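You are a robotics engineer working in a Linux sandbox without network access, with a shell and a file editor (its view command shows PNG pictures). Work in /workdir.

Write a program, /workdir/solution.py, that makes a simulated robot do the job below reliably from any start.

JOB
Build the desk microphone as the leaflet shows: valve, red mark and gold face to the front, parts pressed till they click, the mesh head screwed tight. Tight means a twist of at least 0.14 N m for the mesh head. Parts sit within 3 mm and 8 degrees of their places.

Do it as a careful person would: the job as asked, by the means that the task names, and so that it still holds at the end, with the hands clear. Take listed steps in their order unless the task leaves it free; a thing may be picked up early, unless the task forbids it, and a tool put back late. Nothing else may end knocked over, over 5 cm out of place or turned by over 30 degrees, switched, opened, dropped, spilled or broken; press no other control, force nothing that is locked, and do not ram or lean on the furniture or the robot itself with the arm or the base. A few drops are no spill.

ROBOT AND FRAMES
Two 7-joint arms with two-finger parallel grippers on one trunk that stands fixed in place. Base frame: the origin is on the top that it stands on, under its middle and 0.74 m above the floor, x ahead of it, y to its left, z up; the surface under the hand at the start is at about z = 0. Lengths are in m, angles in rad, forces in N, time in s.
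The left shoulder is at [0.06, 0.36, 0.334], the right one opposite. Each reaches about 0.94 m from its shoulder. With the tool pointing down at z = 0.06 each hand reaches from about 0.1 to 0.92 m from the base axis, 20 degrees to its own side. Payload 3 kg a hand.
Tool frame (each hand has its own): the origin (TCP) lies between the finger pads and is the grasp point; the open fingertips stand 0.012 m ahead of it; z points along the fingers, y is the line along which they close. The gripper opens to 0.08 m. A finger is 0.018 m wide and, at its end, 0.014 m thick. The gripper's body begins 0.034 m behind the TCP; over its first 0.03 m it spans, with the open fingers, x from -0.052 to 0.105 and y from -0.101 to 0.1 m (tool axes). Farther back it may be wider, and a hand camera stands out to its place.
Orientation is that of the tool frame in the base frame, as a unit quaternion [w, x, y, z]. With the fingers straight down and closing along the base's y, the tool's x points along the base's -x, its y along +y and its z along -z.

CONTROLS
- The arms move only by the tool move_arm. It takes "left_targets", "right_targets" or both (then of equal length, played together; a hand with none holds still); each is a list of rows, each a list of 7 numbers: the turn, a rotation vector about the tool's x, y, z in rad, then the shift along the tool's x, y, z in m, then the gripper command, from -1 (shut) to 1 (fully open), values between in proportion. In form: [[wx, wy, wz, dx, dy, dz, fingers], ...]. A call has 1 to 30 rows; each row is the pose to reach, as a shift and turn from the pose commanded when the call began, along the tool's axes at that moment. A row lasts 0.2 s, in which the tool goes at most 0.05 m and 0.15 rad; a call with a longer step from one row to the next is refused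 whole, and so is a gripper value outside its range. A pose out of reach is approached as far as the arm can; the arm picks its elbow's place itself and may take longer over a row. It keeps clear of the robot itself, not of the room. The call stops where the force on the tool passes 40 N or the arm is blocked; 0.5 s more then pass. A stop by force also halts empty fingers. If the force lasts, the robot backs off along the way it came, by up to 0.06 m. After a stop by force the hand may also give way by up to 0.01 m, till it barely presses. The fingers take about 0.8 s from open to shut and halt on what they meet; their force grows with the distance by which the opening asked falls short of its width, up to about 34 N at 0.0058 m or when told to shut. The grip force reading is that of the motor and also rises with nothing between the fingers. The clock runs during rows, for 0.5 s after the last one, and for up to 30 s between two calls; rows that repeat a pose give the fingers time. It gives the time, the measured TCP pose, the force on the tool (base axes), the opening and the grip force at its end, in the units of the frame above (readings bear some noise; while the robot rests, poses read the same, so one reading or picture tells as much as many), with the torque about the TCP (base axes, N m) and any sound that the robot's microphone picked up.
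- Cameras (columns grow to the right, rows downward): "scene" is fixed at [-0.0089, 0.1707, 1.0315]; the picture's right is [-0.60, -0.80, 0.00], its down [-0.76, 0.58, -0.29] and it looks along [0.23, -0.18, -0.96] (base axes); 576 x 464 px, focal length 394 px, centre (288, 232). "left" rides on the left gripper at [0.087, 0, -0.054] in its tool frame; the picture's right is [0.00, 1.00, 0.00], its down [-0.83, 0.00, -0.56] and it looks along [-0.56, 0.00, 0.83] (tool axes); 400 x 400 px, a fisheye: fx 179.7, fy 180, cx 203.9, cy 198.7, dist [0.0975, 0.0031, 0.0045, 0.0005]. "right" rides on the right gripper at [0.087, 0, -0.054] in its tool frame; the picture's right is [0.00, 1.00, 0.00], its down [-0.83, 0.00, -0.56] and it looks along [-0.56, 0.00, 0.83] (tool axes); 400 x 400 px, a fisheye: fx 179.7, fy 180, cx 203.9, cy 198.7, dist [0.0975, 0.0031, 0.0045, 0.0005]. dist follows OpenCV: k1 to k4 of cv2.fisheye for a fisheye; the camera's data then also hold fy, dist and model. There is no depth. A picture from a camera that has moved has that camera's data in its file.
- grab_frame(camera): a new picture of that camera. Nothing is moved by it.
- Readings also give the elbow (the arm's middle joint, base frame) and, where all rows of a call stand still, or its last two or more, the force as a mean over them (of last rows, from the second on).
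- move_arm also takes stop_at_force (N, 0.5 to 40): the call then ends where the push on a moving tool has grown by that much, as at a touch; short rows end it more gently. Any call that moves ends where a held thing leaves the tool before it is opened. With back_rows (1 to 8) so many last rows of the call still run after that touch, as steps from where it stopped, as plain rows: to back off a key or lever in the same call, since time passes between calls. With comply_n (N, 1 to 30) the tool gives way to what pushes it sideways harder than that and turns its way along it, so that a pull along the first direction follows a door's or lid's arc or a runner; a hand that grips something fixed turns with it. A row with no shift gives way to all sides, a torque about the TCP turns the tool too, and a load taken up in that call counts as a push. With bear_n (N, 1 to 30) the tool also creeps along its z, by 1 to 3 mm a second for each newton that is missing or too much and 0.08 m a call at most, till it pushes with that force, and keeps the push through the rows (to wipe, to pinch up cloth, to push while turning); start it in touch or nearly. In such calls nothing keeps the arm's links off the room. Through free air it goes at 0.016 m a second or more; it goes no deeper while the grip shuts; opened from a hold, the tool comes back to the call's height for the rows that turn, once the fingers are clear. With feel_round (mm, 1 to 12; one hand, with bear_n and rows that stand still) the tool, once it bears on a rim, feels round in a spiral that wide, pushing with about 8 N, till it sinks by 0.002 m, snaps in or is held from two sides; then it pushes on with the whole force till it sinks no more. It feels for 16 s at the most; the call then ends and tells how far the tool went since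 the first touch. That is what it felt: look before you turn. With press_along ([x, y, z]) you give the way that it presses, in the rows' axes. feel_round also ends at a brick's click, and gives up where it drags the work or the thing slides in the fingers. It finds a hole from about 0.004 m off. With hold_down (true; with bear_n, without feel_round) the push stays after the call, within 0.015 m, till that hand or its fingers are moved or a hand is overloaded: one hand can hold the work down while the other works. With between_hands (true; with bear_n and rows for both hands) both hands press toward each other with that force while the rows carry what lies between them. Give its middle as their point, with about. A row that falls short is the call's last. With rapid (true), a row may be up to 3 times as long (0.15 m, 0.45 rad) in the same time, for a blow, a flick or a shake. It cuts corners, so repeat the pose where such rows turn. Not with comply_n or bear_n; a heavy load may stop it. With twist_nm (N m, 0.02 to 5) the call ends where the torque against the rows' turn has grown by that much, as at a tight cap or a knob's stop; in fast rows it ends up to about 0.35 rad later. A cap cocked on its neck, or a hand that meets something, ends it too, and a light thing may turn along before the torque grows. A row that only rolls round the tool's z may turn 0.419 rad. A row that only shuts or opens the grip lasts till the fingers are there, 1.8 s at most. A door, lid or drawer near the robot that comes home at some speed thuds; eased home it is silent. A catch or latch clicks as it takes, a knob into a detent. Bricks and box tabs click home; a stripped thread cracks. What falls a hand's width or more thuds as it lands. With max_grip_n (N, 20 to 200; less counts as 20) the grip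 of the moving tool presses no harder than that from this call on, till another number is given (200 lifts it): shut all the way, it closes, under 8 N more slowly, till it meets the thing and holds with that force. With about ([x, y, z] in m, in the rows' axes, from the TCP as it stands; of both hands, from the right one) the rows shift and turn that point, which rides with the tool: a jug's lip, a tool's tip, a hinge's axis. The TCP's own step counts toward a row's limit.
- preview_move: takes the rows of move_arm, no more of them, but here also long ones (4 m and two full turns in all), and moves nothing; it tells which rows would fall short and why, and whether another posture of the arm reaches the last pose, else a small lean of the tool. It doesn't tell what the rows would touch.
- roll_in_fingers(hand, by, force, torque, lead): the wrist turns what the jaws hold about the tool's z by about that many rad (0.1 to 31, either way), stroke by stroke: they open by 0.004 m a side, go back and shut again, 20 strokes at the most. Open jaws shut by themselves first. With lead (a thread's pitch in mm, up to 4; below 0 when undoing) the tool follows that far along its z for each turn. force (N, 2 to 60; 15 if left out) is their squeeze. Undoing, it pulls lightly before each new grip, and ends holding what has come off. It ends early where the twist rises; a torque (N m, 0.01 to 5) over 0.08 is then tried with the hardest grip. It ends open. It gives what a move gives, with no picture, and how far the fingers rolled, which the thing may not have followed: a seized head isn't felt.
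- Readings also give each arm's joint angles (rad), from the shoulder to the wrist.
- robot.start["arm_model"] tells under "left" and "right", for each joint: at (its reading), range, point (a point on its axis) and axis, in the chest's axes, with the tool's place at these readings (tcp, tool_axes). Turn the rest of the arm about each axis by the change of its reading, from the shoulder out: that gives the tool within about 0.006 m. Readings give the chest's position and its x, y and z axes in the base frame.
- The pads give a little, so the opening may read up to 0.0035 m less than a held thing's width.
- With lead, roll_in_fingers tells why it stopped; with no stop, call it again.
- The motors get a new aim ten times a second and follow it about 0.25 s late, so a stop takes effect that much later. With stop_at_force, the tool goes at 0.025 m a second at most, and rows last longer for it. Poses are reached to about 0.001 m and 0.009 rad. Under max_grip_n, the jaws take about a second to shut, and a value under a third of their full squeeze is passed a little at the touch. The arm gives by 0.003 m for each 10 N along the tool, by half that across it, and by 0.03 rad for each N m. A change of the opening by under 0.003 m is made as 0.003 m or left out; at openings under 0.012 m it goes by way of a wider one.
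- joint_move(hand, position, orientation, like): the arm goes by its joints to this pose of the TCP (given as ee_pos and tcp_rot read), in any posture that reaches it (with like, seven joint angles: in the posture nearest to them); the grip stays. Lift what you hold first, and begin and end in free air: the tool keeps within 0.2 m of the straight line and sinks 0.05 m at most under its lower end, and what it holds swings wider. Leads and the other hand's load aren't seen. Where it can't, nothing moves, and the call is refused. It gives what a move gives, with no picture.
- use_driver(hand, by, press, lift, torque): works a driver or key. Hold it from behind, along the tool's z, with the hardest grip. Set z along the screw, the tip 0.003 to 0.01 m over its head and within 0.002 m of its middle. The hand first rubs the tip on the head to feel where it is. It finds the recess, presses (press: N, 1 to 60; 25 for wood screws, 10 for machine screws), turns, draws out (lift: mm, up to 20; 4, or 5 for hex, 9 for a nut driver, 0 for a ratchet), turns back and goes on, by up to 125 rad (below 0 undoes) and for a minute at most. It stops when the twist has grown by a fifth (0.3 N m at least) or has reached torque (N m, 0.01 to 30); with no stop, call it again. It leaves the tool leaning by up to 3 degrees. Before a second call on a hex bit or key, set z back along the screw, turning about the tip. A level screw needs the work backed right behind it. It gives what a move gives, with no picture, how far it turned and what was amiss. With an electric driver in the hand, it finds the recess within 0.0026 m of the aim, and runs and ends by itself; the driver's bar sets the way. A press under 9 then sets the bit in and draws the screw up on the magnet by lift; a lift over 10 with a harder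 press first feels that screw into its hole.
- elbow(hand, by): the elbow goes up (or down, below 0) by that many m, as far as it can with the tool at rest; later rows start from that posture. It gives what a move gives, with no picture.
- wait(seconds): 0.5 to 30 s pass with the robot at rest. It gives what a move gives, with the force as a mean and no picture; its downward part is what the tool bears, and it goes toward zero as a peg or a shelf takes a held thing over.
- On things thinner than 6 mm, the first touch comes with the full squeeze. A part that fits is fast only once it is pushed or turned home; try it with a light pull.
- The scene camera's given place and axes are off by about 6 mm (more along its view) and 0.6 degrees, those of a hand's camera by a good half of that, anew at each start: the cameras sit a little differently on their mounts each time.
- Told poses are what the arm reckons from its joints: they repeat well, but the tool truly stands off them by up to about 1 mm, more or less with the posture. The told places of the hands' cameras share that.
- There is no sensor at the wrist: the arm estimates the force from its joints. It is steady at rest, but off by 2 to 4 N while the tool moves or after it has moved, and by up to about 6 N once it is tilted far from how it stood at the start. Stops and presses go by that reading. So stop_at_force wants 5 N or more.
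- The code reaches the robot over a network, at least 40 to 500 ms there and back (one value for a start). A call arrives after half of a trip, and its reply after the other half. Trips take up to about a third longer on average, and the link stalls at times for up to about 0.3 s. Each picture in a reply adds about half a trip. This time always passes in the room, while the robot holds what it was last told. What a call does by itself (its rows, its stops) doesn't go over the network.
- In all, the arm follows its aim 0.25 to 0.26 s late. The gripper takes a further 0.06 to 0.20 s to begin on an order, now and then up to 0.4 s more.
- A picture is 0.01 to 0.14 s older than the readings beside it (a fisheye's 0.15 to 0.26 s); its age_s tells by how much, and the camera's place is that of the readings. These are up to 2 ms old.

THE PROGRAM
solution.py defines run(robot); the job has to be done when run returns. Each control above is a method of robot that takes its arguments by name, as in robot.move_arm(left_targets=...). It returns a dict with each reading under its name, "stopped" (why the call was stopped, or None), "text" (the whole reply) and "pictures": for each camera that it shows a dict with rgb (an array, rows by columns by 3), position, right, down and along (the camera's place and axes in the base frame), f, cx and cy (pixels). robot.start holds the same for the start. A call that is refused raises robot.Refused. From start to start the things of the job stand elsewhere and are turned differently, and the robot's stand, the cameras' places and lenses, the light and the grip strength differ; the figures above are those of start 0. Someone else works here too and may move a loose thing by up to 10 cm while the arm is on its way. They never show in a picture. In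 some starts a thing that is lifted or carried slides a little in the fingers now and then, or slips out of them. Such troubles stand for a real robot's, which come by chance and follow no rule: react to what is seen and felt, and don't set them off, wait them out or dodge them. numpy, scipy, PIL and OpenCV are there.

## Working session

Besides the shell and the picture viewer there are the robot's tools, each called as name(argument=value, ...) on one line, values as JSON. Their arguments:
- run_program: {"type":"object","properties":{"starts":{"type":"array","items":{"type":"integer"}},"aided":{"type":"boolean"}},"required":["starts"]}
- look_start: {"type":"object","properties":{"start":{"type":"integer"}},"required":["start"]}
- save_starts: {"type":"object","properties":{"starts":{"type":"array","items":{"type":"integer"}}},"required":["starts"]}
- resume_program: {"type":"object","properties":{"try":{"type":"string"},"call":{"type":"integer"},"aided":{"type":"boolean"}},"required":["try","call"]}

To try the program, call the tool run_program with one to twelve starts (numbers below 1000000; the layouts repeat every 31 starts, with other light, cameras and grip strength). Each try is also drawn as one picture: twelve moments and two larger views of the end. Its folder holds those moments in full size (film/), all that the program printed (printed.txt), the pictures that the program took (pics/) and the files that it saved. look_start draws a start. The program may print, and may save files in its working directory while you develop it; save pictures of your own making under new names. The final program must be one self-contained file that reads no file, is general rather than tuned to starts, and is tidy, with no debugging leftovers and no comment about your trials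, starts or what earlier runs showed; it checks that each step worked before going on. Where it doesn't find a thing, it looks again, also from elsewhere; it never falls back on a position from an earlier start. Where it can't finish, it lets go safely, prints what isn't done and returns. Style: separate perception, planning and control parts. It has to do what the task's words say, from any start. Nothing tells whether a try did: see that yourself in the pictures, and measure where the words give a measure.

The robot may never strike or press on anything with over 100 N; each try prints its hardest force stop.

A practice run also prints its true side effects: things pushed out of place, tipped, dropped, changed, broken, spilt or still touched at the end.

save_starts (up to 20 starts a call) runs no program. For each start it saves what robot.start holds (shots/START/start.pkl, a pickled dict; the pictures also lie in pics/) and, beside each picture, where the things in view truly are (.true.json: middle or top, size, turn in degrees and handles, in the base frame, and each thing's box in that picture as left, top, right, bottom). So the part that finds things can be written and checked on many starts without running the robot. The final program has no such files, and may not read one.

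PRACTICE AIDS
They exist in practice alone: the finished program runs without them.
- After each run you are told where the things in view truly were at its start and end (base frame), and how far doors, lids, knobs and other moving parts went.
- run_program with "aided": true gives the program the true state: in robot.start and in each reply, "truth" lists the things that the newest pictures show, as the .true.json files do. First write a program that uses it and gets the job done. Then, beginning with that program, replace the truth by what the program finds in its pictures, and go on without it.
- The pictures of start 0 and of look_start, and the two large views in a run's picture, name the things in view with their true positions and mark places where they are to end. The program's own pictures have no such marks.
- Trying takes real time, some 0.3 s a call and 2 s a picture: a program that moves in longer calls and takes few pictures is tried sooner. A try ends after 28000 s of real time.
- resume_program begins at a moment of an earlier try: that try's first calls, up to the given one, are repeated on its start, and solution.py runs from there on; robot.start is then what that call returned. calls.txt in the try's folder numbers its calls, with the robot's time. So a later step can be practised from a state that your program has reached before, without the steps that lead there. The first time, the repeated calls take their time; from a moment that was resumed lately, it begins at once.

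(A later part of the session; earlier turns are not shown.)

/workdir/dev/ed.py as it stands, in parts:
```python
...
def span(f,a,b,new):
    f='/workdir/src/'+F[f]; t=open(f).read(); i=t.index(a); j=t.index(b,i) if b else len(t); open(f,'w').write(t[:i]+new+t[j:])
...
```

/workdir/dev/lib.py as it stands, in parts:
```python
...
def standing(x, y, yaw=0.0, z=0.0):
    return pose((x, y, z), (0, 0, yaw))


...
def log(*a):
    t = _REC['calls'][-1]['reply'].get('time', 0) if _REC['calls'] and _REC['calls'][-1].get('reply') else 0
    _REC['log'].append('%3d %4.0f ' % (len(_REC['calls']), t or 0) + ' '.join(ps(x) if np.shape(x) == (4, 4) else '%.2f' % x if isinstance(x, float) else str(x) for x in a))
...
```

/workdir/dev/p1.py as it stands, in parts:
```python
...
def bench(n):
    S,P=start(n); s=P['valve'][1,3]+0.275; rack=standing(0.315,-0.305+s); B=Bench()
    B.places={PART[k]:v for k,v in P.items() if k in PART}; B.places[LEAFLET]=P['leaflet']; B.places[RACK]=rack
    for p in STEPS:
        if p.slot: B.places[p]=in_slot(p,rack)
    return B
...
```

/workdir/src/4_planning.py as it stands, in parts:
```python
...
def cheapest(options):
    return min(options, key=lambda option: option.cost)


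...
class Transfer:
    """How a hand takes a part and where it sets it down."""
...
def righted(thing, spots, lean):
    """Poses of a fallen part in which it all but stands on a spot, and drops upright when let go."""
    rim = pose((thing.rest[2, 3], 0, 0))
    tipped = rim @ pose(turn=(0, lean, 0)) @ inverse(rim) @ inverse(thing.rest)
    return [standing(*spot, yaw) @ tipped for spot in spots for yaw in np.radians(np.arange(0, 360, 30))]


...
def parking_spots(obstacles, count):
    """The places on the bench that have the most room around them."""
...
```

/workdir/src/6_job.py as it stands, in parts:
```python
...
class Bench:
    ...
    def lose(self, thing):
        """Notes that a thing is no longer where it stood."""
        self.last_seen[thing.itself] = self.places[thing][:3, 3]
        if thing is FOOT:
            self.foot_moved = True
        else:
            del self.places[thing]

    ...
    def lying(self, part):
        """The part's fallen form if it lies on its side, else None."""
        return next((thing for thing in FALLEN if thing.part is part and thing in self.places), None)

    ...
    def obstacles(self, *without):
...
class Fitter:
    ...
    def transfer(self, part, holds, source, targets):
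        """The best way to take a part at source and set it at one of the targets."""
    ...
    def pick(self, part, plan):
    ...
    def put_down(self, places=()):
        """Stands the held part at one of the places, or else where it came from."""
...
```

```bash
cd /workdir; sed -n 331,680p src/6_job.py
```

```text
        log('   TRUE SLIDE', true_slide(arm, part))  #DEV
        found = fit_held(view, arm.gripped, arm.tool)
        slid = found if part.slot else fit_slid(view, arm.gripped, arm.tool)
        log('   held', found.pose @ inverse(arm.gripped.pose), found.support, 'slid', inverse(found.pose) @ slid.pose, slid.support)  #DEV
        shift, turn = apart(slid.pose, found.pose)
        margin *= 0.7 if shift > 8 * MM else 1
        has_slid = slid.support >= max(found.support + margin, 0.55) and (shift > 2.5 * MM or turn > 0.09)
        if has_slid or found.support >= 0.35:
            arm.load = part.at(slid.pose if has_slid else found.pose)
        if part is PLATE:
            arm.load = PLATE.at(inverse(arm.tool) @ best_turn([view], PLATE, arm.tool @ arm.load.pose))
        return bool(part.slot) or not has_slid and found.support >= 0.5 - margin

    def see_seat(self, arm, part, view):
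        """Where the held part is to end, by a view of the foot and of the part that takes it."""
        view = view.behind([part.at(arm.tool @ arm.load.pose)])
        self.check_things(view, FOOT)
        seat = self.bench.seat(part)
        if part.base:
            base = part.base.at(self.bench.place(part.base))
            found = fit([view.behind(self.bench.bodies(part.base))], base, freedom(0.6 * MM, 0.6 * MM), reaches=(3, 2, 1.5))
            log('   base', part.base.name, pose((found.pose - base.pose)[:3, 3]), found.support, found.count)  #DEV
            if found.support >= 0.5:
                seat = pose((found.pose - base.pose)[:3, 3]) @ seat
        return seat

    def see_fitted(self, arm, part):
        """Whether a part sits in its place on the microphone, as far as a fresh look shows."""
        view = arm.look().behind(self.bench.bodies(part))
        place = self.bench.place(part)
        found = fit([view], part.at(place), freedom(1 * MM, 1 * MM, 2 * MM, yaw=0.03 * part.keyed))
        log('after', inverse(self.bench.seat(part)) @ found.pose, found.support, found.count)  #DEV
        note('after', part=part.name, hand=arm.hand, mount=arm.mount, place=place)  #DEV
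        return found.count < 30 or found.support >= 0.35 and length((found.pose - place)[:3, 3]) < 3 * MM


class Fitter:
    """Takes one part at a time and presses it home."""

    FIRM, HARDEST = 13, 30  # presses: for a part without a latch, and the most for one with (N)
    HEAD_DROP = 2.5 * MM  # the head is let go just above its thread, where it centres itself
    AWKWARD = 6           # a transfer that costs more is split in two if that is easier

    def __init__(self, scout):
        self.scout, self.pilot, self.bench = scout, scout.pilot, scout.bench
        self.arms = scout.arms
        self.arm = self.hold = self.source = None  # of the part that is held
        self.badly_held = False
        self.slides = Counter()                    # how often each part has seemed to slide

    def install(self, part):
        """One try at fitting a part, from wherever the last try ended."""
        if self.arm and not self.holds_on():
            self.note_fall()
        self.scout.locate_missing()
        if self.badly_held:
            self.put_down()
        for _ in range(3):
            if lying := self.bench.lying(part):
                self.stand_up(lying)
                self.scout.locate_missing()
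        if not self.arm:
            self.fetch(part)
        self.set_in(part)

    def note_fall(self):
        part = self.bench.held.itself
        self.bench.last_seen[part] = self.arm.tool[:3, 3]
        self.bench.fell.add(part)
        self.let_go(0)

    # ---- taking

    def transfer(self, part, holds, source, targets):
        """The best way to take a part at source and set it at one of the targets."""
        def spaces(arm, hold):
            taking = self.pilot.free_space(arm, pick_opening(hold))
            return taking, self.pilot.free_space(arm, release_opening(hold), part)

        return cheapest(plan_transfer(part, hold, source, targets, [spaces(arm, hold) for arm in self.arms.values()])
                        for hold in holds)

    def fetch(self, part):
        """Picks a part up for setting it in; out of a tight corner, by way of a free spot on the bench."""
        if part not in self.bench.places:
            raise Trouble(f"the {part.name} does not stand upright")
        source, seat = self.bench.places[part], self.bench.seat(part)
        plan = self.transfer(part, [part.hold], source, [seat])
        if plan.cost > self.AWKWARD and not part.slot:
            for spot in parking_spots(self.bench.obstacles(part), 3):
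                parking = standing(*spot, yaw_of(seat))
                detour = self.transfer(part, [part.hold, *part.spare_holds], source, [parking])
                if (detour.cost + 3 < plan.cost
                        and self.transfer(part, [part.hold], parking, [seat]).cost < self.AWKWARD):
                    self.pick(part, detour)
                    self.put_down([parking])
                    plan = self.transfer(part, [part.hold], parking, [seat])
                    break
        self.pick(part, plan)

    def stand_up(self, lying):
        """Stands a fallen part on a free spot. One that lies awkwardly for that is only laid there for now."""
        source, spots = self.bench.places[lying], parking_spots(self.bench.obstacles(lying), 2)
        for lean in np.radians([8, 20]):
            plan = self.transfer(lying, [lying.hold], source, righted(lying, spots, lean))
            log('righting', float(plan.cost))  #DEV
            if plan.cost < 2 * self.AWKWARD:
                break
        else:
            laid = [standing(*spot, yaw) for spot in spots for yaw in np.radians([135, 225])]
            detour = self.transfer(lying, [lying.hold, *lying.spare_holds], source, laid)
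            plan = detour if detour.cost + 6 < plan.cost else plan
        self.pick(lying, plan)
        self.put_down([plan.target])
        self.bench.lose(lying)

    def pick(self, part, plan):
        if plan.hand is None:
            if not part.slot:
                self.bench.lose(part)
            raise Trouble(f"neither hand can get at the {part.name}")
        log('plan', part.name, plan.hand, 'cost', float(plan.cost), 'pitch %.0f' % -math.degrees(math.asin(plan.take.low[2, 0])), plan.take.posture.round(1), 'slack %.0f' % (plan.take.slack * 1000))  #DEV
        arm, opening = self.arms[plan.hand], pick_opening(plan.hold)
        grip = inverse(self.bench.places[part]) @ plan.take.low
        arm.fingers(opening)
        if part.slot and plan.hold.flat:
            self.scout.see_face(arm, part)
        self.pilot.approach(arm, plan.take)
        low = self.scout.see_standing(arm, part) @ grip
        if best_stroke(self.pilot.free_space(arm, opening), low, plan.take.height, least=-0.005).posture is None:
            raise Trouble(f"the {part.name} has to be taken another way")
        try:
            self.grasp(arm, part, plan.hold, grip, low)
        except Trouble:
            arm.fingers(opening)
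            arm.move(raised(low, plan.take.height), 0.08)
            raise
        arm.rise(0.02, 0.04) or arm.move(raised(low, plan.take.height), 0.1)
        self.check_grip()

    def grasp(self, arm, part, hold, grip, low):
        if stopped := arm.move(raised(low, 0.03), 0.08) or arm.move(low, 0.025, stop_at_force=10):
            log('stop', stopped[:60])  #DEV
            arm.barred.append(low)
            if not part.slot:
                self.bench.lose(part)
            raise Trouble(f"the fingers did not get down to the {part.name}")
        place = self.scout.see_standing(arm, part)
        error = inverse(place @ grip) @ arm.tool
        log('at grip', error)  #DEV
        if length(error[:3, 3]) > 0.8 * MM or hold.flat and length(turn_of(error)) > 0.025:
            arm.move(place @ grip @ inverse(arm.tool) @ arm.aim, 0.02)
        held = inverse(arm.tool) @ place
        if hold.flat:
            point = np.array(hold.point) * MM
            held = pose(carried(held, point), turn_of(inverse(grip))) @ pose(-point)
        held[1, 3] -= carried(held, np.array(hold.point) * MM)[1]
        fake_slide(arm, part)  #DEV
        arm.fingers(0, max_grip_n=200)
        log('gripped', 'gap %.1f' % (arm.gap * 1000), arm.reading('finger_force'), arm.reading('wrist_force'))  #DEV
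        if not self.gap_fits(arm, hold):
            raise Trouble(f"the fingers missed the {part.name}")
        self.arm, self.hold, self.source = arm, hold, self.bench.places.pop(part)
        arm.load = arm.gripped = part.at(held)
        self.bench.held = part
        arm.look(); note('gripped', part=part.name, hand=arm.hand, mount=arm.mount, held=held); true_slide(arm, part, True)  #DEV

    @staticmethod
    def gap_fits(arm, hold):
        return max(0.4, hold.width - 5) < arm.gap / MM < hold.width + 2

    def holds_on(self):
        return self.gap_fits(self.arm, self.hold)

    def check_hold(self):
        if not self.holds_on():
            raise Trouble(f"the {self.bench.held.name} slipped out of the fingers")

    def check_grip(self):
        """Sees that the part is still held as it was gripped. Returns the view."""
        self.check_hold()
        view = self.arm.look()
        self.check_hold()
        if not self.scout.see_load(self.arm, view, margin=0.2 + 0.06 * self.slides[self.bench.held]):
            self.slides[self.bench.held] += 1
            self.take_anew("has slid in the fingers")
        return view

    def take_anew(self, reason):
        self.badly_held = True
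        raise Trouble(f"the {self.bench.held.name} {reason}")

    # ---- setting down

    def stroke_to(self, target):
        arm, part = self.arm, self.bench.held
        space = self.pilot.free_space(arm, release_opening(self.hold))
        return plan_setting(part, arm.load.pose, target, space, arm.joints)

    def put_down(self, places=()):
        """Stands the held part at one of the places, or else where it came from."""
        arm, part = self.arm, self.bench.held
        spots = [] if part.slot else self.free_spots()
        strokes = map(self.stroke_to, [*places, self.source, *spots])
        if not (stroke := next((stroke for stroke in strokes if stroke.posture is not None), None)):
            raise Trouble(f"there is no place to put the {part.name} down")
        self.pilot.approach(arm, stroke)
        self.check_hold()
        stood, view = stroke.low @ arm.load.pose, arm.look()
        self.scout.see_load(arm, view, margin=0.12 if self.badly_held else 0.2)
        self.scout.check_things(view.behind([part.at(arm.tool @ arm.load.pose)]))
        low = stood @ inverse(arm.load.pose)
        if part.slot:
            self.enter(part, low)
        else:
            self.touch_down(low)
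        self.bench.places[part] = stood
        if self.badly_held:
            self.bench.fell.add(part.itself)
        self.let_go(stroke.height)

    def free_spots(self):
        return [standing(*spot, yaw_of(self.source)) for spot in parking_spots(self.bench.obstacles(), 5)]

    def touch_down(self, low):
        """Lowers the held part until the bench bears it, however far it may have slid."""
        arm = self.arm
        if not arm.move(raised(low, 0.028), 0.025, stop_at_force=6):
            arm.move(raised(low, -0.01), 0.01, stop_at_force=6)
        log('down %.1f' % (self.height_over(low) * 1000))  #DEV

    def give_up(self):
        """Gets rid of a part that is still held: back to its place if that can be done, else onto the bench."""
        with suppress(Trouble):
            if self.arm and self.holds_on():
                persist(self.put_down, tries=2)
        if self.arm and self.holds_on():
            with suppress(Trouble):
                self.pilot.approach(self.arm, cheapest(map(self.stroke_to, self.free_spots())))
            self.arm.rise(-self.arm.tool[2, 3], 0.02, stop_at_force=6)
        if self.arm:
            self.let_go(0.08)

    def set_in(self, part):
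        arm, rig = self.arm, self.arm.rig
        stroke = self.stroke_to(self.bench.seat(part))
        if stroke.posture is None or self.hold is not part.hold:
            self.take_anew("has to be taken another way")
        self.pilot.approach(arm, stroke)
        due = self.bench.latches + part.clicks
        try:
            home = self.line_up(part, stroke.low)
            if part is HEAD:
                self.cap(raised(home, self.HEAD_DROP))
            else:
                self.enter(part, home)
                self.fasten(part, home, due)
        except Trouble:
            arm.rise(stroke.low[2, 3] + stroke.height - arm.aim[2, 3], 0.03, stop_at_force=25)
            raise
        self.bench.fitted[part] = inverse(self.bench.places[FOOT]) @ self.bench.seat(part)
        self.bench.latches = max(due, rig.latched)
        self.let_go(stroke.height + 0.01)
        if rig.latched < due and part is not HEAD or not self.scout.see_fitted(arm, part):
            raise Defect(f"the {part.name} did not stay in its place")

    def line_up(self, part, home):
        """Brings the held part just over its seat. Returns the tool pose at which it is home."""
        arm = self.arm
        for height in (0.004, 0.003):
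            yaw = yaw_of(home @ arm.load.pose)
            seat = self.scout.see_seat(arm, part, self.check_grip())
            home = (seat if part.keyed else standing(*seat[:2, 3], yaw, seat[2, 3])) @ inverse(arm.load.pose)
            if arm.settle(raised(home, part.entry * MM + height), 0.025, stop_at_force=10):
                log('early %.1f' % (self.height_over(home) * 1000), arm.reading('wrist_force'))  #DEV
                if self.height_over(home) > (part.entry + 6) * MM and not part.slot:
                    self.take_anew("touches too early")
        log('before', inverse(raised(home, part.entry * MM + height)) @ arm.tool)  #DEV
        return home

    def height_over(self, home):
        return self.arm.tool[2, 3] - home[2, 3]

    def lower(self, home, snug):
        """Lowers the held part until something bears it. Returns whether it is then within snug of home."""
        arm = self.arm
        for _ in range(6):
            stopped = None
            for level, speed in ((0.008, 0.015), (-0.005, 0.008)):
                if not stopped and arm.aim[2, 3] > home[2, 3] + level:
                    stopped = arm.rise(home[2, 3] + level - arm.aim[2, 3], speed, stop_at_force=6)
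            touch = self.height_over(home)
            log('touch %.1f' % (touch * 1000), arm.reading('wrist_force'), (arm.tool - home)[:2, 3] * 1000)  #DEV
            if stopped == FELL_SHORT:
                arm.barred.append(home)
                raise Trouble(stopped)
            if touch > snug:
                arm.push(7)
                arm.push(4)
                log('borne %.1f' % (self.height_over(home) * 1000), arm.reading('wrist_force'), (arm.tool - home)[:2, 3] * 1000)  #DEV
                arm.ease()
            if not snug < self.height_over(home) < touch - 1.5 * MM:
                break
        return self.height_over(home) <= snug

    def enter(self, part, home):
        """Gets the held part down into its place, trying ever farther aside while it meets a rim."""
        axes = (home @ self.arm.load.pose)[:3, :2]
        for offset in probe_offsets(part):
            aside = pose(axes @ offset) @ home
            if offset.any():
                self.arm.rise(0.005, 0.02)
                self.arm.settle(raised(aside, self.height_over(home)), 0.01)
            self.check_hold()
            if self.lower(home, part.snug * MM):
                return
        self.badly_held = not part.slot
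        raise Trouble(f"the {part.name} does not go in")

    def press(self, part, home, due):
        """Presses ever harder until the latch clicks; a part that has none is pressed down firmly."""
        arm, rig = self.arm, self.arm.rig
        P = []  #DEV
        for step in (8, *[3] * 24):
            arm.push(step)
            P.append('%.1f:%.0f,%.0f,%.0f' % (self.height_over(home) * 1000, *arm.force))  #DEV
            pressed = rig.latched >= due and (part.clicks or arm.force[2] >= self.FIRM)
            if pressed or arm.force[2] >= self.HARDEST or self.height_over(home) < -4 * MM:
                break
        log('press', *P)  #DEV
        arm.ease()
        if rig.latched < due:
            raise Trouble(f"the {part.name} does not click")

    def fasten(self, part, home, due):
        """Presses a part home and opens the fingers; once more if a latch is heard to come loose at that."""
        for _ in range(3):
            self.press(part, home, due)
            self.arm.fingers(release_opening(self.hold), rows=3)
            if self.arm.rig.latched >= due:
                return
            self.arm.fingers(0)
        raise Trouble(f"the {part.name} does not stay latched")

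    def cap(self, above_thread):
        """Lowers the head over the capsule without leaning on anything: a sideways push unlatches the plate."""
        for _ in range(3):
            if not self.arm.move(above_thread, 0.012, stop_at_force=6):
                return
            log('cap stop %.1f' % (self.height_over(above_thread) * 1000), self.arm.reading('wrist_force'))  #DEV
```

```bash
cd /workdir; sed -n 681,900p src/6_job.py; cat dev/p3.py; cat dev/hooks.py; cat dev/build.py
```

```text
            if self.height_over(above_thread) < 2 * MM:
                return
        self.take_anew("does not go over the capsule")

    def let_go(self, rise):
        arm, opening = self.arm, release_opening(self.hold)
        if arm.opening != opening:
            arm.fingers(opening)
        arm.load = self.arm = self.hold = self.bench.held = None
        self.badly_held = False
        if rise:
            arm.rise(rise)


class HeadDriver:
    """Screws the head down, stroke by stroke.

    The plate under the head unlatches at a sideways push of a few newtons. So the fingers first feel for the
    head's axis, close in two stages and only when they stand on it, and the robot listens after every step.
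    """

    GRIP_HEIGHT = 34.5 * MM
    WIDE, NARROW = 0.07, 0.0575       # openings for coming down, and between grips
    GRIP_FORCE = 11                   # the fingers slip before the foot turns (N)
    GIVE = 0.15 * MM                  # of finger and microphone, for each newton that the grip's motor feels
    STEP = 0.16                       # rad
    FREE_RUN, LONGEST_RUN = 18.2, 30  # the head turns freely for at least and at most so long (rad)
    TIGHT = 0.19                      # N m, with a margin for the noise of the reading

    def __init__(self, scout):
        self.scout, self.pilot, self.bench = scout, scout.pilot, scout.bench
        self.turned = 0.0
        self.arm = self.span = None
        self.origin = None            # the tool on the head's axis, turned as it is for a grip
        self.width = None             # the opening at which both fingers just touch

    def tighten(self):
        self.scout.locate_missing()
        seat = self.bench.seat(HEAD)
        sweep = cheapest(plan_sweep(self.pilot.free_space(arm, self.WIDE), carried(seat, UP * self.GRIP_HEIGHT),
                                    yaw_of(seat)) for arm in self.pilot.arms.values())
        if sweep.hand is None:
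            raise Trouble("neither hand can turn the mesh head")
        log('sweep', sweep.hand, sweep.stroke.posture.round(1), sweep.span, inverse(seat) @ sweep.stroke.low)  #DEV
        self.arm = arm = self.pilot.arms[sweep.hand]
        arm.fingers(self.WIDE)
        self.pilot.approach(arm, sweep.stroke)
        self.scout.check_things(arm.look(), FOOT)
        self.origin, self.span = sweep.stroke.low.copy(), sweep.span
        self.origin[:2, 3] = self.bench.seat(HEAD)[:2, 3]
        try:
            if stopped := arm.move(self.origin, 0.025, stop_at_force=8):
                raise Trouble(f"the fingers did not get round the mesh head: {brief(stopped)}")
            self.feel_axis()
            self.screw()
            self.check_mark()
        finally:
            arm.fingers(self.WIDE)
            arm.rise(sweep.stroke.height)

    @property
    def popped(self):
        return self.arm.rig.latched < self.bench.latches

    @property
    def off_axis(self):
        """Where the tool stands from the head's axis, along and across its fingers as they are turned for a grip."""
        return (inverse(self.origin) @ self.arm.tool)[:2, 3]

    def tool_at(self, angle, along=0.0, down=0.0):
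        return self.origin @ pose(turn=(0, 0, angle)) @ pose((along, 0, down))

    def spin(self, angle, **offsets):
        """Turns the tool about the head's axis by the last joint alone."""
        turn = angle - turn_of(inverse(self.origin) @ self.arm.tool)[2]
        stopped = self.arm.swing(spun(self.arm.hand, self.arm.joints, turn), self.tool_at(angle, **offsets))
        if stopped and "left the tool" not in stopped:
            raise Trouble(f"the hand does not turn: {brief(stopped)}")

    def touch(self, angle, side):
        """Moves the open hand sideways till a finger meets the head. Returns how far off the axis that was."""
        arm, start = self.arm, self.tool_at(angle)
        for shift in np.arange(0.7, 7, 0.35) * MM:
            arm.move(start @ pose((0, side * shift, 0)), 0.01)
            if (push := arm.reading("finger_force")) > 0.55:
                reached = (inverse(start) @ arm.tool)[1, 3]
                note('touch', shift=shift, reached=reached, push=push)  #DEV
                arm.move(start, 0.01)
                return reached - side * push * self.GIVE
        raise Trouble("the fingers do not feel the mesh head")

    def feel_axis(self):
        """Finds the head's axis and width by touching it from four sides."""
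        directions, middles, plays = [], [], []
        self.arm.fingers(self.NARROW + 4 * MM)
        self.arm.fingers(self.NARROW)
        for angle in (self.span, 0):
            self.spin(angle)
            ends = [self.touch(angle, side) for side in (1, -1)]
            directions.append(self.tool_at(angle)[:2, 1])
            middles.append(np.mean(ends))
            plays.append(ends[0] - ends[1])
        log('axis', np.linalg.solve(directions, middles) * 1000, 'plays', np.array(plays) * 1000, [n['push'] for n in _REC['notes'] if n['kind'] == 'touch'][-4:])  #DEV
        if abs(plays[0] - plays[1]) > 1.5 * MM or not 1.5 * MM < np.mean(plays) < 7 * MM:
            raise Trouble("the fingers' touches on the mesh head do not agree")
        self.origin[:2, 3] += np.linalg.solve(directions, middles)
        self.width = self.NARROW - np.mean(plays) - 0.6 * MM
        self.relatch()

    def line_up(self):
        """Turns the open hand back for a grip, and shakes its joints loose till it stands midway round the head."""
        self.spin(0)
        for tolerance in np.linspace(0.35, 0.7, 12) * MM:
            if abs(error := self.off_axis[1]) < tolerance:
                return
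            note('nudge', error=error)  #DEV
            aim = self.arm.aim @ pose((0, -0.3 * error, 0))
            self.arm.play([aim @ pose(turn=(0, 0, turn)) for turn in (0.06, 0.12, 0.06, 0)])
        raise Trouble("the hand does not settle on the mesh head's axis")

    def grip(self):
        self.line_up()
        self.arm.fingers(self.width + 1.1 * MM, rows=3)
        self.arm.fingers(self.width - self.GRIP_FORCE / GRIP_STIFFNESS - 0.1 * MM, rows=2)
        excess = self.arm.reading("finger_force") - self.GRIP_FORCE
        self.width += 0.3 * np.clip(excess, -4, 4) / GRIP_STIFFNESS

    def relatch(self):
        """A plate that has come unlatched takes again when it is set straight and let go."""
        for _ in range(3):
            if self.popped:
                self.grip()
                self.spin(0, down=2 * MM)
                self.arm.fingers(self.NARROW, rows=8)
        if self.popped:
            raise Defect("the head plate came unlatched")

    def screw(self):
        """Runs the head down in long strokes, then feels for the tight spot in short ones."""
        twists = [0.0, 0.0]
        while np.mean(twists[-2:]) < self.TIGHT or min(twists[-2:]) < 0.8 * self.TIGHT:
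            if self.turned > self.LONGEST_RUN:
                raise Defect("the mesh head does not get tight")
            angle = 0.1 if twists[-1] >= 0.09 else np.clip(self.FREE_RUN - self.turned, 0.2, self.span)
            twists.append(self.stroke(angle))

    def stroke(self, angle):
        """Grips, turns and lets go. Returns the twist that the head bore at the end."""
        arm = self.arm
        self.grip()
        along = self.off_axis[0]
        p0 = self.off_axis * 1000; track = [np.zeros(2)]  #DEV
        reached, step = 0.0, angle / math.ceil(angle / self.STEP - 0.01)
        while reached < angle - step / 2 and not self.popped:
            reached += step
            self.spin(reached, along=along, down=0.6 * MM + reached * HEAD_LEAD)
            track.append((inverse(self.tool_at(reached, along)) @ arm.tool)[:2, 3] * 1000)  #DEV
        if (popped := self.popped) and reached:
            reached -= step / 2
            self.spin(reached, along=along, down=2 * MM)
        self.turned += reached
        borne = arm.reading("moment")[2]
        f1 = arm.reading("finger_force")  #DEV
        arm.fingers(self.NARROW, rows=3)
        note('stroke', angle=angle, turned=self.turned, F=f1, twist=borne - arm.reading("moment")[2], p0=p0, track=np.abs(track).max(), truth=truth_of(arm.rig, 'mesh head', 'head plate', 'microphone foot'))  #DEV
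        if popped:
            self.relatch()
            self.feel_axis()
            return 0.0
        return borne - arm.reading("moment")[2]

    def check_mark(self):
        self.spin(0)
        view = self.arm.look().behind(self.bench.bodies(PLATE))
        place = self.bench.place(PLATE)
        turned = best_turn([view], PLATE, place)
        S = [n for n in _REC['notes'] if n['kind'] == 'stroke']; log('strokes', len(S), 'nudges', sum(n['kind'] == 'nudge' for n in _REC['notes']), 'max off %.1f' % max(n['track'] for n in S), ' '.join('%.1f:%.0fN:%.0f' % (n['turned'], n['F'], n['twist'] * 100) for n in S[-8:]), S[-1]['truth'])  #DEV
        log('mark', inverse(place) @ turned)  #DEV
        note('mark', hand=self.arm.hand, mount=self.arm.mount, place=place)  #DEV


def persist(step, *arguments, tries=8):
    """Tries a step until it goes without trouble."""
    for tries_left in reversed(range(tries)):
        try:
            return step(*arguments)
        except Trouble as trouble:
            log('TROUBLE', trouble)  #DEV
            if not tries_left:
                raise
            print(f"Trying again: {trouble}.")


def run(robot):
    rig = Rig(robot)
    pilot = Pilot(rig, Bench())
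    scout = Scout(pilot)
    fitter = Fitter(scout)
    steps = [("find the parts", scout.survey)]
    for part in STEPS:
        steps.append((f"fit the {part.name}", partial(fitter.install, part)))
        if part is HEAD:
            steps.append(("screw the mesh head tight", HeadDriver(scout).tighten))
    restore_state(rig, pilot.bench, steps)  #DEV
    try:
        while steps:
            log('-----', steps[0][0]); note_state(rig, pilot.bench, steps[0][0])  #DEV
            persist(steps[0][1])
            steps.pop(0)
        print("The microphone is built.")
    except (Trouble, Defect) as reason:
        log('GAVE UP', reason)  #DEV
        print(f"Stopped: {reason}. Not done: {', '.join(name for name, _ in steps)}.")
    fitter.give_up()
    for arm in rig.arms.values():
        with suppress(Trouble):
            persist(pilot.rest, arm, tries=3)
"righting plans for random lying places"
from p1 import *
class A: 
    def __init__(s,h): s.hand=h; s.barred=[]
class Rg: arms={h:A(h) for h in HANDS}
def one(n):
    R=np.random.default_rng(n); out=[]
    for L in FALLEN[:4]:
        B=bench(n)
        for p in STEPS[:STEPS.index(L.part)]: del B.places[p]; B.fitted[p]=pose(np.array(p.seat)*MM)
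        src=B.places.pop(L.part); balls=filling_balls(L.at(np.eye(4)))
        for k in range(500):
            T=standing(*(src[:2,3]+R.normal(0,0.06,2)),R.uniform(0,6.28))
            if T[0,3]>0.05 and min((b.distance(carried(T,balls[:,:3]))-balls[:,3]).min() for b in B.surroundings()+ROBOT_BODY)>0: break
        B.places[L]=T; F=Fitter(Scout(Pilot(Rg,B))); steps=[]; t=time.time()
        F.pick=lambda part,plan: steps.append(plan); F.put_down=lambda p:None; B.lose=lambda x:None
        for k in range(3):
            F.stand_up(L); p=steps[-1]
            if p.hand is None or p.target[2,2]<0.9: break
            B.places[L]=p.target
        out.append(L.name[-4:]+':'+'>'.join('NONE(%.2f,%.2f)'%tuple(T[:2,3]) if p.hand is None else '%s%.0f/%.0f c%.0f'%(p.hand[0],-math.degrees(math.asin(p.take.low[2,0])),math.degrees(lean_of(p.target@L.rest)),p.cost) for p in steps)+' %.0fs'%(time.time()-t))
    return '%d %s'%(n,'  '.join(out))
if __name__=='__main__':
    with Pool(2) as p: print(*p.map(one,list(map(int,sys.argv[1:]))),sep='\n')


# ---- development only: recorder and log
import pickle as _pickle, time as _time, traceback as _tb
_REC = dict(calls=[], notes=[], log=[]); _TRUTH = {}
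def ps(T): return '%s %s' % ((T[:3, 3] * 1000).round(1), np.degrees(turn_of(T)).round(1))
def log(*a):
    t = _REC['calls'][-1]['reply'].get('time', 0) if _REC['calls'] and _REC['calls'][-1].get('reply') else 0
    _REC['log'].append('%3d %4.0f ' % (len(_REC['calls']), t or 0) + ' '.join(ps(x) if np.shape(x) == (4, 4) else '%.2f' % x if isinstance(x, float) else str(x) for x in a))
def note(kind, **k): _REC['notes'].append(dict(kind=kind, call=len(_REC['calls']), **k))
def truth_of(rig, *names):
    return ' '.join('%s %s/%.0f/%s' % (t['name'][-5:], t['yaw'], t['foot_top_z'][0] * 1000, t.get('tilt')) for t in rig.readings.get('truth') or () if t['name'] in names)
def true_slide(arm, part, first=False):
    key = {'green board': 'board', 'left knob': 'knob', 'right knob': 'knob'}.get(part.name, part.name)
    ts = [t for t in arm.rig.readings.get('truth') or () if t['name'].endswith(key)]
    if not ts: return None
    t = min(ts, key=lambda t: length(np.array(t['centre']) - arm.tool[:3, 3]))
    p = carried(inverse(arm.tool), np.array(t['centre'])) * 1000
    if first: _TRUTH['p'] = p
    return '%s tilt %s' % ((p - _TRUTH.get('p', p)).round(1), t.get('tilt'))
def note_state(rig, bench, step):
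    note('state', step=step, places={t.name: p.tolist() for t, p in bench.places.items()}, fitted={t.name: p.tolist() for t, p in bench.fitted.items()},
         latched=rig.latched, arms={h: dict(mount=a.mount.tolist(), opening=a.opening) for h, a in rig.arms.items()})
def restore_state(rig, bench, steps):
    S = globals().get('STATE')
    if not S: return
    T = {t.name: t for t in [FOOT, RACK, LEAFLET, *STEPS]}
    bench.places.update({T[n]: np.array(p) for n, p in S['places'].items()}); bench.fitted.update({T[n]: np.array(p) for n, p in S['fitted'].items()})
    rig.latched = bench.latches = S["latched"]
    for h, a in rig.arms.items(): a.mount, a.opening = np.array(S['arms'][h]['mount']), S['arms'][h]['opening']
    while steps[0][0] != S['step']: steps.pop(0)
    if S.get('count'): del steps[S['count']:]
def _pack(reply):
    r = dict(reply); r['pictures'] = {c: {**p, 'rgb': cv2.imencode('.png', np.asarray(p['rgb']))[1]} for c, p in (r.get('pictures') or {}).items()}
    return r
class _Proxy:
    def __init__(s, robot): s._r = robot; s.start = robot.start; s.Refused = robot.Refused; _REC['start'] = _pack(robot.start)
    def __getattr__(s, name):
        def call(**a):
            e = dict(name=name, args=a); _REC['calls'].append(e)
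            try: r = getattr(s._r, name)(**a)
            except s.Refused as x:
                e['refused'] = str(x); log('REFUSED', name, x); raise
            e['reply'] = _pack(r)
            extra = [l[:150] for l in r['text'].split('\n') if l.startswith(('heard', 'the ', 'fingers rolled'))]
            if r.get('stopped'): extra.append('stop: ' + r['stopped'][:90])
            if extra: log('   ~', name, *extra)
            return r
        return call
_run = run
def run(robot):
    np.set_printoptions(precision=3, suppress=True, linewidth=170); t = _time.time()
    try: _run(_Proxy(robot))
    except Exception:
        log(_tb.format_exc()); print(_tb.format_exc()[-600:])
    finally:
        log('real %.0f s, cpu %.0f s' % (_time.time() - t, _time.process_time()))
        _pickle.dump(_REC, open('rec.pkl', 'wb')); open('log.txt', 'w').write('\n'.join(_REC['log']) + '\n')
FAKE = 0; _FAKED = set()
def fake_slide(arm, part):
    lim = {RING: (4, 6), CAN: (20, 20), FRAME: (22, 20), SLEEVE: (22, 25), PLATE: (5, 5), HEAD: (24, 28), KNOBS[0]: (6, 10), KNOBS[1]: (6, 10)}.get(part)
    if not lim or part in _FAKED or not FAKE: return
    _FAKED.add(part); R = np.random.default_rng(int(abs(arm.tool[0, 3]) * 1e6))
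    if R.random() > FAKE: return
    d, t = R.uniform(0.15, 1) * lim[0], R.uniform(-1, 1) * lim[1] * R.random() ** 0.5 * (R.random() < 0.6)
    log('FAKE slide', part.name, float(d), float(t)); arm.move(raised(arm.aim, d * MM) @ pose(turn=(0, math.radians(t), 0)), 0.03, stop_at_force=10)
DROP = 0; _DROPPED = set()
def fake_drop(pilot, arm, path):
    part = pilot.bench.held
    if not DROP or not arm.load or not path or part.slot or part.itself in _DROPPED or part.itself is not part: return path
    _DROPPED.add(part); R = np.random.default_rng(int(abs(arm.tool[0, 3]) * 1e6))
    if R.random() > DROP * (0.4 if part in (RING, FRAME, PLATE) else 1): return path
    a, b = arm.joints, path[0]; s = R.uniform(0.05, 0.75); arm.swing(a + s * (b - a))
    way = (arm_frames(arm.hand, a + (s + 0.05) * (b - a))[TOOL] - arm.tool)[:3, 3]; v = R.uniform(0.01, 0.04); way = unit(way) * v
    T = [pose(way * k) @ arm.aim for k in (1, 2, 3)]; log('FAKE drop', part.name, 'from', arm.tool[:3, 3], 'speed', float(v * 5))
    arm.opening = arm.gap + 0.008; arm.play(T); arm.fingers(0); arm.rig.call('wait', seconds=1)
    log('FAKE fell', [(t['centre'], t.get('tilt')) for t in arm.rig.readings.get('truth') or () if t['name'].endswith(part.name[-4:])])
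    raise Trouble('dropped')
"build.py [dev|final]: dev/lib.py always; solution.py with or without the development lines"
import glob, sys
text = "\n\n".join(open(f).read().strip("\n") + "\n" for f in sorted(glob.glob('/workdir/src/*.py')))
open('/workdir/dev/lib.py', 'w').write(text + open('/workdir/dev/hooks.py').read())
final = "".join(l for l in text.splitlines(True) if not l.rstrip().endswith("#DEV"))
if sys.argv[1:] == ['final']:
    open('/workdir/solution.py', 'w').write(final)
elif sys.argv[1:] == ['dev']:
    open('/workdir/solution.py', 'w').write(text + open('/workdir/dev/hooks.py').read())
print(final.count("\n"), "lines")
```

```bash
cd /workdir; cp -r src dev/src_ctx10; cd dev; cat ed.py; cat > /tmp/e1.py <<'EOF'
from ed import *
span(6,'    def stand_up(self, lying):','    def pick(self, part, plan):','''    def righting(self, lying, source, spots):
        """The best way to stand up a part that lies at source. It is let go as straight as the hand allows."""
        plan = Transfer()
        for lean in np.radians([8, 20]):
            if plan.cost > 2 * self.AWKWARD:
                plan = cheapest([plan, self.transfer(lying, [lying.hold], source, righted(lying, spots, lean))])
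        return plan

    def stand_up(self, lying):
        """Stands a fallen part on a free spot. One that lies awkwardly for that is only laid there for now."""
        source, spots = self.bench.places[lying], parking_spots(self.bench.obstacles(lying), 3)
        plan = self.righting(lying, source, spots)
        log('righting', float(plan.cost))  #DEV
        if plan.cost > 2 * self.AWKWARD:
            laid = [standing(*spot, yaw) for spot in spots for yaw in np.radians(np.arange(0, 360, 45))]
            detours = [self.transfer(lying, [lying.hold, *lying.spare_holds], source, [place]) for place in laid]
            plan = next((detour for detour in sorted(detours, key=lambda detour: detour.cost)
                         if detour.cost + 6 < plan.cost
                         and self.righting(lying, detour.target, spots).cost < 2 * self.AWKWARD), plan)
        self.pick(lying, plan)
        self.put_down([plan.target])
        self.bench.lose(lying)

''')
EOF
python /tmp/e1.py 2>&1 || PYTHONPATH=. python /tmp/e1.py; python build.py dev; grep -n "def pick" -B3 ../src/6_job.py | head; time python p3.py 5 7 12 20 2>&1 | tail
```

```text
def sub(f,a,b,n=1):
    f='/workdir/src/'+F[f]; t=open(f).read(); assert t.count(a)>=1,(f,a); open(f,'w').write(t.replace(a,b,n))
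def span(f,a,b,new):
    f='/workdir/src/'+F[f]; t=open(f).read(); i=t.index(a); j=t.index(b,i) if b else len(t); open(f,'w').write(t[:i]+new+t[j:])
F={0:'0_head.py',1:'1_geometry.py',2:'2_kit.py',3:'3_perception.py',4:'4_planning.py',5:'5_control.py',6:'6_job.py'}
Traceback (most recent call last):
  File "/tmp/e1.py", line 1, in <module>
    from ed import *
ModuleNotFoundError: No module named 'ed'
2292 lines
451-        self.put_down([plan.target])
452-        self.bench.lose(lying)
453-
454:    def pick(self, part, plan):
5  can:r10/90 c2>l-40/20 c4 16s  eeve:r-10/90 c4>r10/8 c4 9s  head:r0/20 c3 3s  knob:r0/90 c1>r25/20 c3 24s
7  can:r0/90 c2>l20/20 c3 11s  eeve:r10/8 c3 1s  head:l-40/8 c5 3s  knob:r20/20 c4 2s
12  can:r0/90 c2>r30/8 c8 21s  eeve:l-10/90 c4>l10/8 c2 6s  head:r20/8 c3 2s  knob:r25/20 c3 4s
20  can:r-50/8 c6 1s  eeve:r0/8 c5 1s  head:r20/8 c3 2s  knob:l20/90 c3>r20/20 c4 14s
real	1m9.115s
user	1m59.911s
sys	0m0.908s
```

```bash
cd /workdir; cat dev/rec.py dev/look.py; cat dev/S dev/L; ls runs* 2>/dev/null | tail -3; ls -d */ | tail -20; dev/L 063_start118 150 | tail -25
```

```text
"loads a recorded run"
from look import *
class Rec:
    def __init__(s,run):
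        s.R=pickle.load(open(f'/workdir/runs/{run}/rec.pkl','rb')); s.calls=s.R['calls']; s.notes=s.R['notes']
    def reply(s,i): return s.calls[i-1]['reply']
    def tool(s,i,h):
        r=s.reply(i) if h+'_ee_pos' in s.reply(i) else s.reply(i-1); w,x,y,z=r[h+'_tcp_rot']; return pose(r[h+'_ee_pos'],Rotation.from_quat([x,y,z,w]).as_rotvec())
    def gap(s,i,h): return (s.reply(i) if h+'_ee_pos' in s.reply(i) else s.reply(i-1))[h+'_finger_gap']
    def view(s,i,mount=None):
        h=s.calls[i-1]['args']['camera']; p=dict(s.reply(i)['pictures'][h]); p['rgb']=cv2.imdecode(p['rgb'],1); p['camera']=h
        if mount is None: mount=next((n['mount'] for n in s.notes if n.get('hand')==h and 'mount' in n),np.eye(4))
        return View(p,mount,[Body(gripper_solids(s.gap(i,h)),s.tool(i,h)),MAST,MAST_BRACKET,ARM_BASES])
    def find(s,kind,part=None): return [n for n in s.notes if n['kind']==kind and (part is None or n.get('part')==part)]
from exp import *
import cam as C
def virt(v,target,half,n=420,up=UP,bodies=(),g=0.7,ticks=True):
    "perspective view from the camera toward target; plane through target, scale in mm"
    target=np.array(target,float); d=unit(target-v.eye); L=length(target-v.eye); r=unit(np.cross(d,up)); dn=np.cross(d,r); s=2*half/n
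    j,i=np.meshgrid(np.arange(n)-(n-1)/2,np.arange(n)-(n-1)/2)
    im=sample(v.rgb,v.project(target+j[...,None]*r*s+i[...,None]*dn*s),cv2.INTER_CUBIC); im=np.clip(np.maximum(im,0)**g*265,0,255).astype(np.uint8)
    for b in bodies:
        P=carried(b.pose,v.outline(b,2.5)[0]) if isinstance(b,Body) else np.atleast_2d(b)
        q=P-v.eye; q=q*(L/(q@d))[:,None]; uv=np.stack([q@r,q@dn],1)/s+(n-1)/2
        for p in uv: cv2.circle(im,tuple((p*16).astype(int)),16,(255,0,0),-1,cv2.LINE_AA,4)
    return im
def ortho(v,o,ex,ey,w,h,k=8,g=0.7):
    "picture warped on a plane; o origin (m), ex, ey unit axes, w=(lo,hi), h=(lo,hi) in mm; ey up"
    X,Y=np.meshgrid(np.arange(w[0]*k,w[1]*k)/k,np.arange(h[1]*k,h[0]*k,-1)/k)
    im=sample(v.rgb,v.project(np.array(o)+X[...,None]*np.array(ex)*MM+Y[...,None]*np.array(ey)*MM),cv2.INTER_CUBIC); im=np.clip(np.maximum(im,0)**g*265,0,255).astype(np.uint8)
    for x in range(-(-w[0]//5)*5,w[1],5):
        u=int((x-w[0])*k); cv2.line(im,(u,0),(u,8),(255,0,0),1); cv2.putText(im,str(x),(u-8,20),0,0.36,(255,0,0),1)
        for y in range(-(-h[0]//5)*5,h[1],5): cv2.circle(im,(u,int((h[1]-y)*k)),1,(255,0,0),-1)
    for y in range(-(-h[0]//5)*5,h[1],5):
        u=int((h[1]-y)*k); cv2.line(im,(0,u),(8,u),(255,0,0),1); cv2.putText(im,str(y),(10,u+4),0,0.36,(255,0,0),1)
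    return im
def side(v,T,w,h,k=8,g=0.7):
    "vertical plane through the axis of pose T, facing the camera"
    ex=unit(np.cross(T[:3,3]-v.eye,T[:3,2])); return ortho(v,T[:3,3],ex,T[:3,2],w,h,k,g)
def row(ims):
    H=max(i.shape[0] for i in ims); return np.hstack([np.pad(i,((0,H-i.shape[0]),(0,4),(0,0))) for i in ims])
def col(ims):
    W=max(i.shape[1] for i in ims); return np.vstack([np.pad(i,((0,4),(0,W-i.shape[1]),(0,0))) for i in ims])
def show(im): C.save('/workdir/dev/m.png',im)
def run_views(run,cal,T):
    S=pickle.load(open(f'/workdir/runs/{run}/shots.pkl','rb')); M={}
    for h,idx in cal.items(): M[h]=calibrate(S,idx,T).mount
    return S,[views_of(S,[i],M.get(s['hand'],np.eye(4)))[0] for i,s in enumerate(S)],M
#!/bin/bash
# short summary of runs matching a prefix
for d in /workdir/runs/$1*; do echo "== $(basename $d) $(tail -1 $d/log.txt | tr -s ' ')"; grep -E "FAKE|early|TROUBLE|GAVE|Traceback|Error|strokes| mark |heard: (pop|thud|crack)|REFUSED" $d/log.txt | sed 's/  */ /g; s/\[ /[/g; s/ \]/]/g' | cut -c1-${2:-170}
python - $d <<'PY'
import sys,re,numpy as np
part=''; out=[]
for l in open(sys.argv[1]+'/log.txt'):
    if '-----' in l: part=l.split('-----')[1].strip().split()[-1]
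    m=re.search(r'TRUE SLIDE \[(.*)\] tilt (\S+)',l)
    if m:
        p=np.array(m[1].split(),float)
        if np.abs(p).max()>1.6 or float(m[2])>2: out.append(f'{l.split()[0]} {part} {p} t{m[2]}')
if out: print('SLIDES',*out,sep='; ')
PY
done
#!/bin/bash
cut -c1-${2:-175} /workdir/runs/$1/log.txt | sed 's/  */ /g; s/stop: stopped in row/STOP/; s/the force on the tool changed.*//; s/\[ /[/g; s/ \]/]/g'
063_start122
063_start123
063_start128
dev/
pics/
runs/
shots/
src/
start0/
 ~~~~~~^^^^^^^^^^^^^^^^^^^^^^^^^^^^^^^^^^^^^^^^^^^^^^^^^^^^^^^^^^^^^^
 File "solution.py", line 753, in search
 peaks = colour_peaks(views, thing, others, 5)
 File "solution.py", line 628, in colour_peaks
 picture, yaws = colour_map(views, thing), np.radians(thing.yaws)
 ~~~~~~~~~~^^^^^^^^^^^^^^
 File "solution.py", line 608, in colour_map
 likeness = view.likeness(thing.colour)
 File "solution.py", line 477, in likeness
 own = density(colour)
 File "solution.py", line 476, in density
 return np.exp(-0.5 * (((self.colours - mean) / spread) ** 2).sum(-1)) / spread.prod()
 ^^^^^^^^^^^^
 val = self.func(instance)
 File "solution.py", line 462, in colours
 bench = sample(colours, pixels[self.covers(pixels)][None])[0]
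 ~~~~~~^^^^^^^^^^^^^^^^^^^^^^^^^^^^^^^^^^^^^^^^^^^^
 File "solution.py", line 532, in sample
 return cv2.remap(image, pixels.astype(np.float32), None, method, borderMode=cv2.BORDER_REPLICATE)
 ~~~~~~~~~^^^^^^^^^^^^^^^^^^^^^^^^^^^^^^^^^^^^^^^^^^^^^^^^^^^^^^^^^^^^^^^^^^^^^^^^^^^^^^^^^
cv2.error: OpenCV(4.12.0) /io/opencv/modules/imgproc/src/imgwarp.cpp:1703: error: (-215:Assertion failed) !_map1.empty() in function 'remap'


565 0 real 827 s, cpu 97 s
```

```bash
cd /workdir; python dev/build.py dev; echo "DROP = 0.5" >> solution.py; python -c "import solution"
```

```text
2292 lines
```

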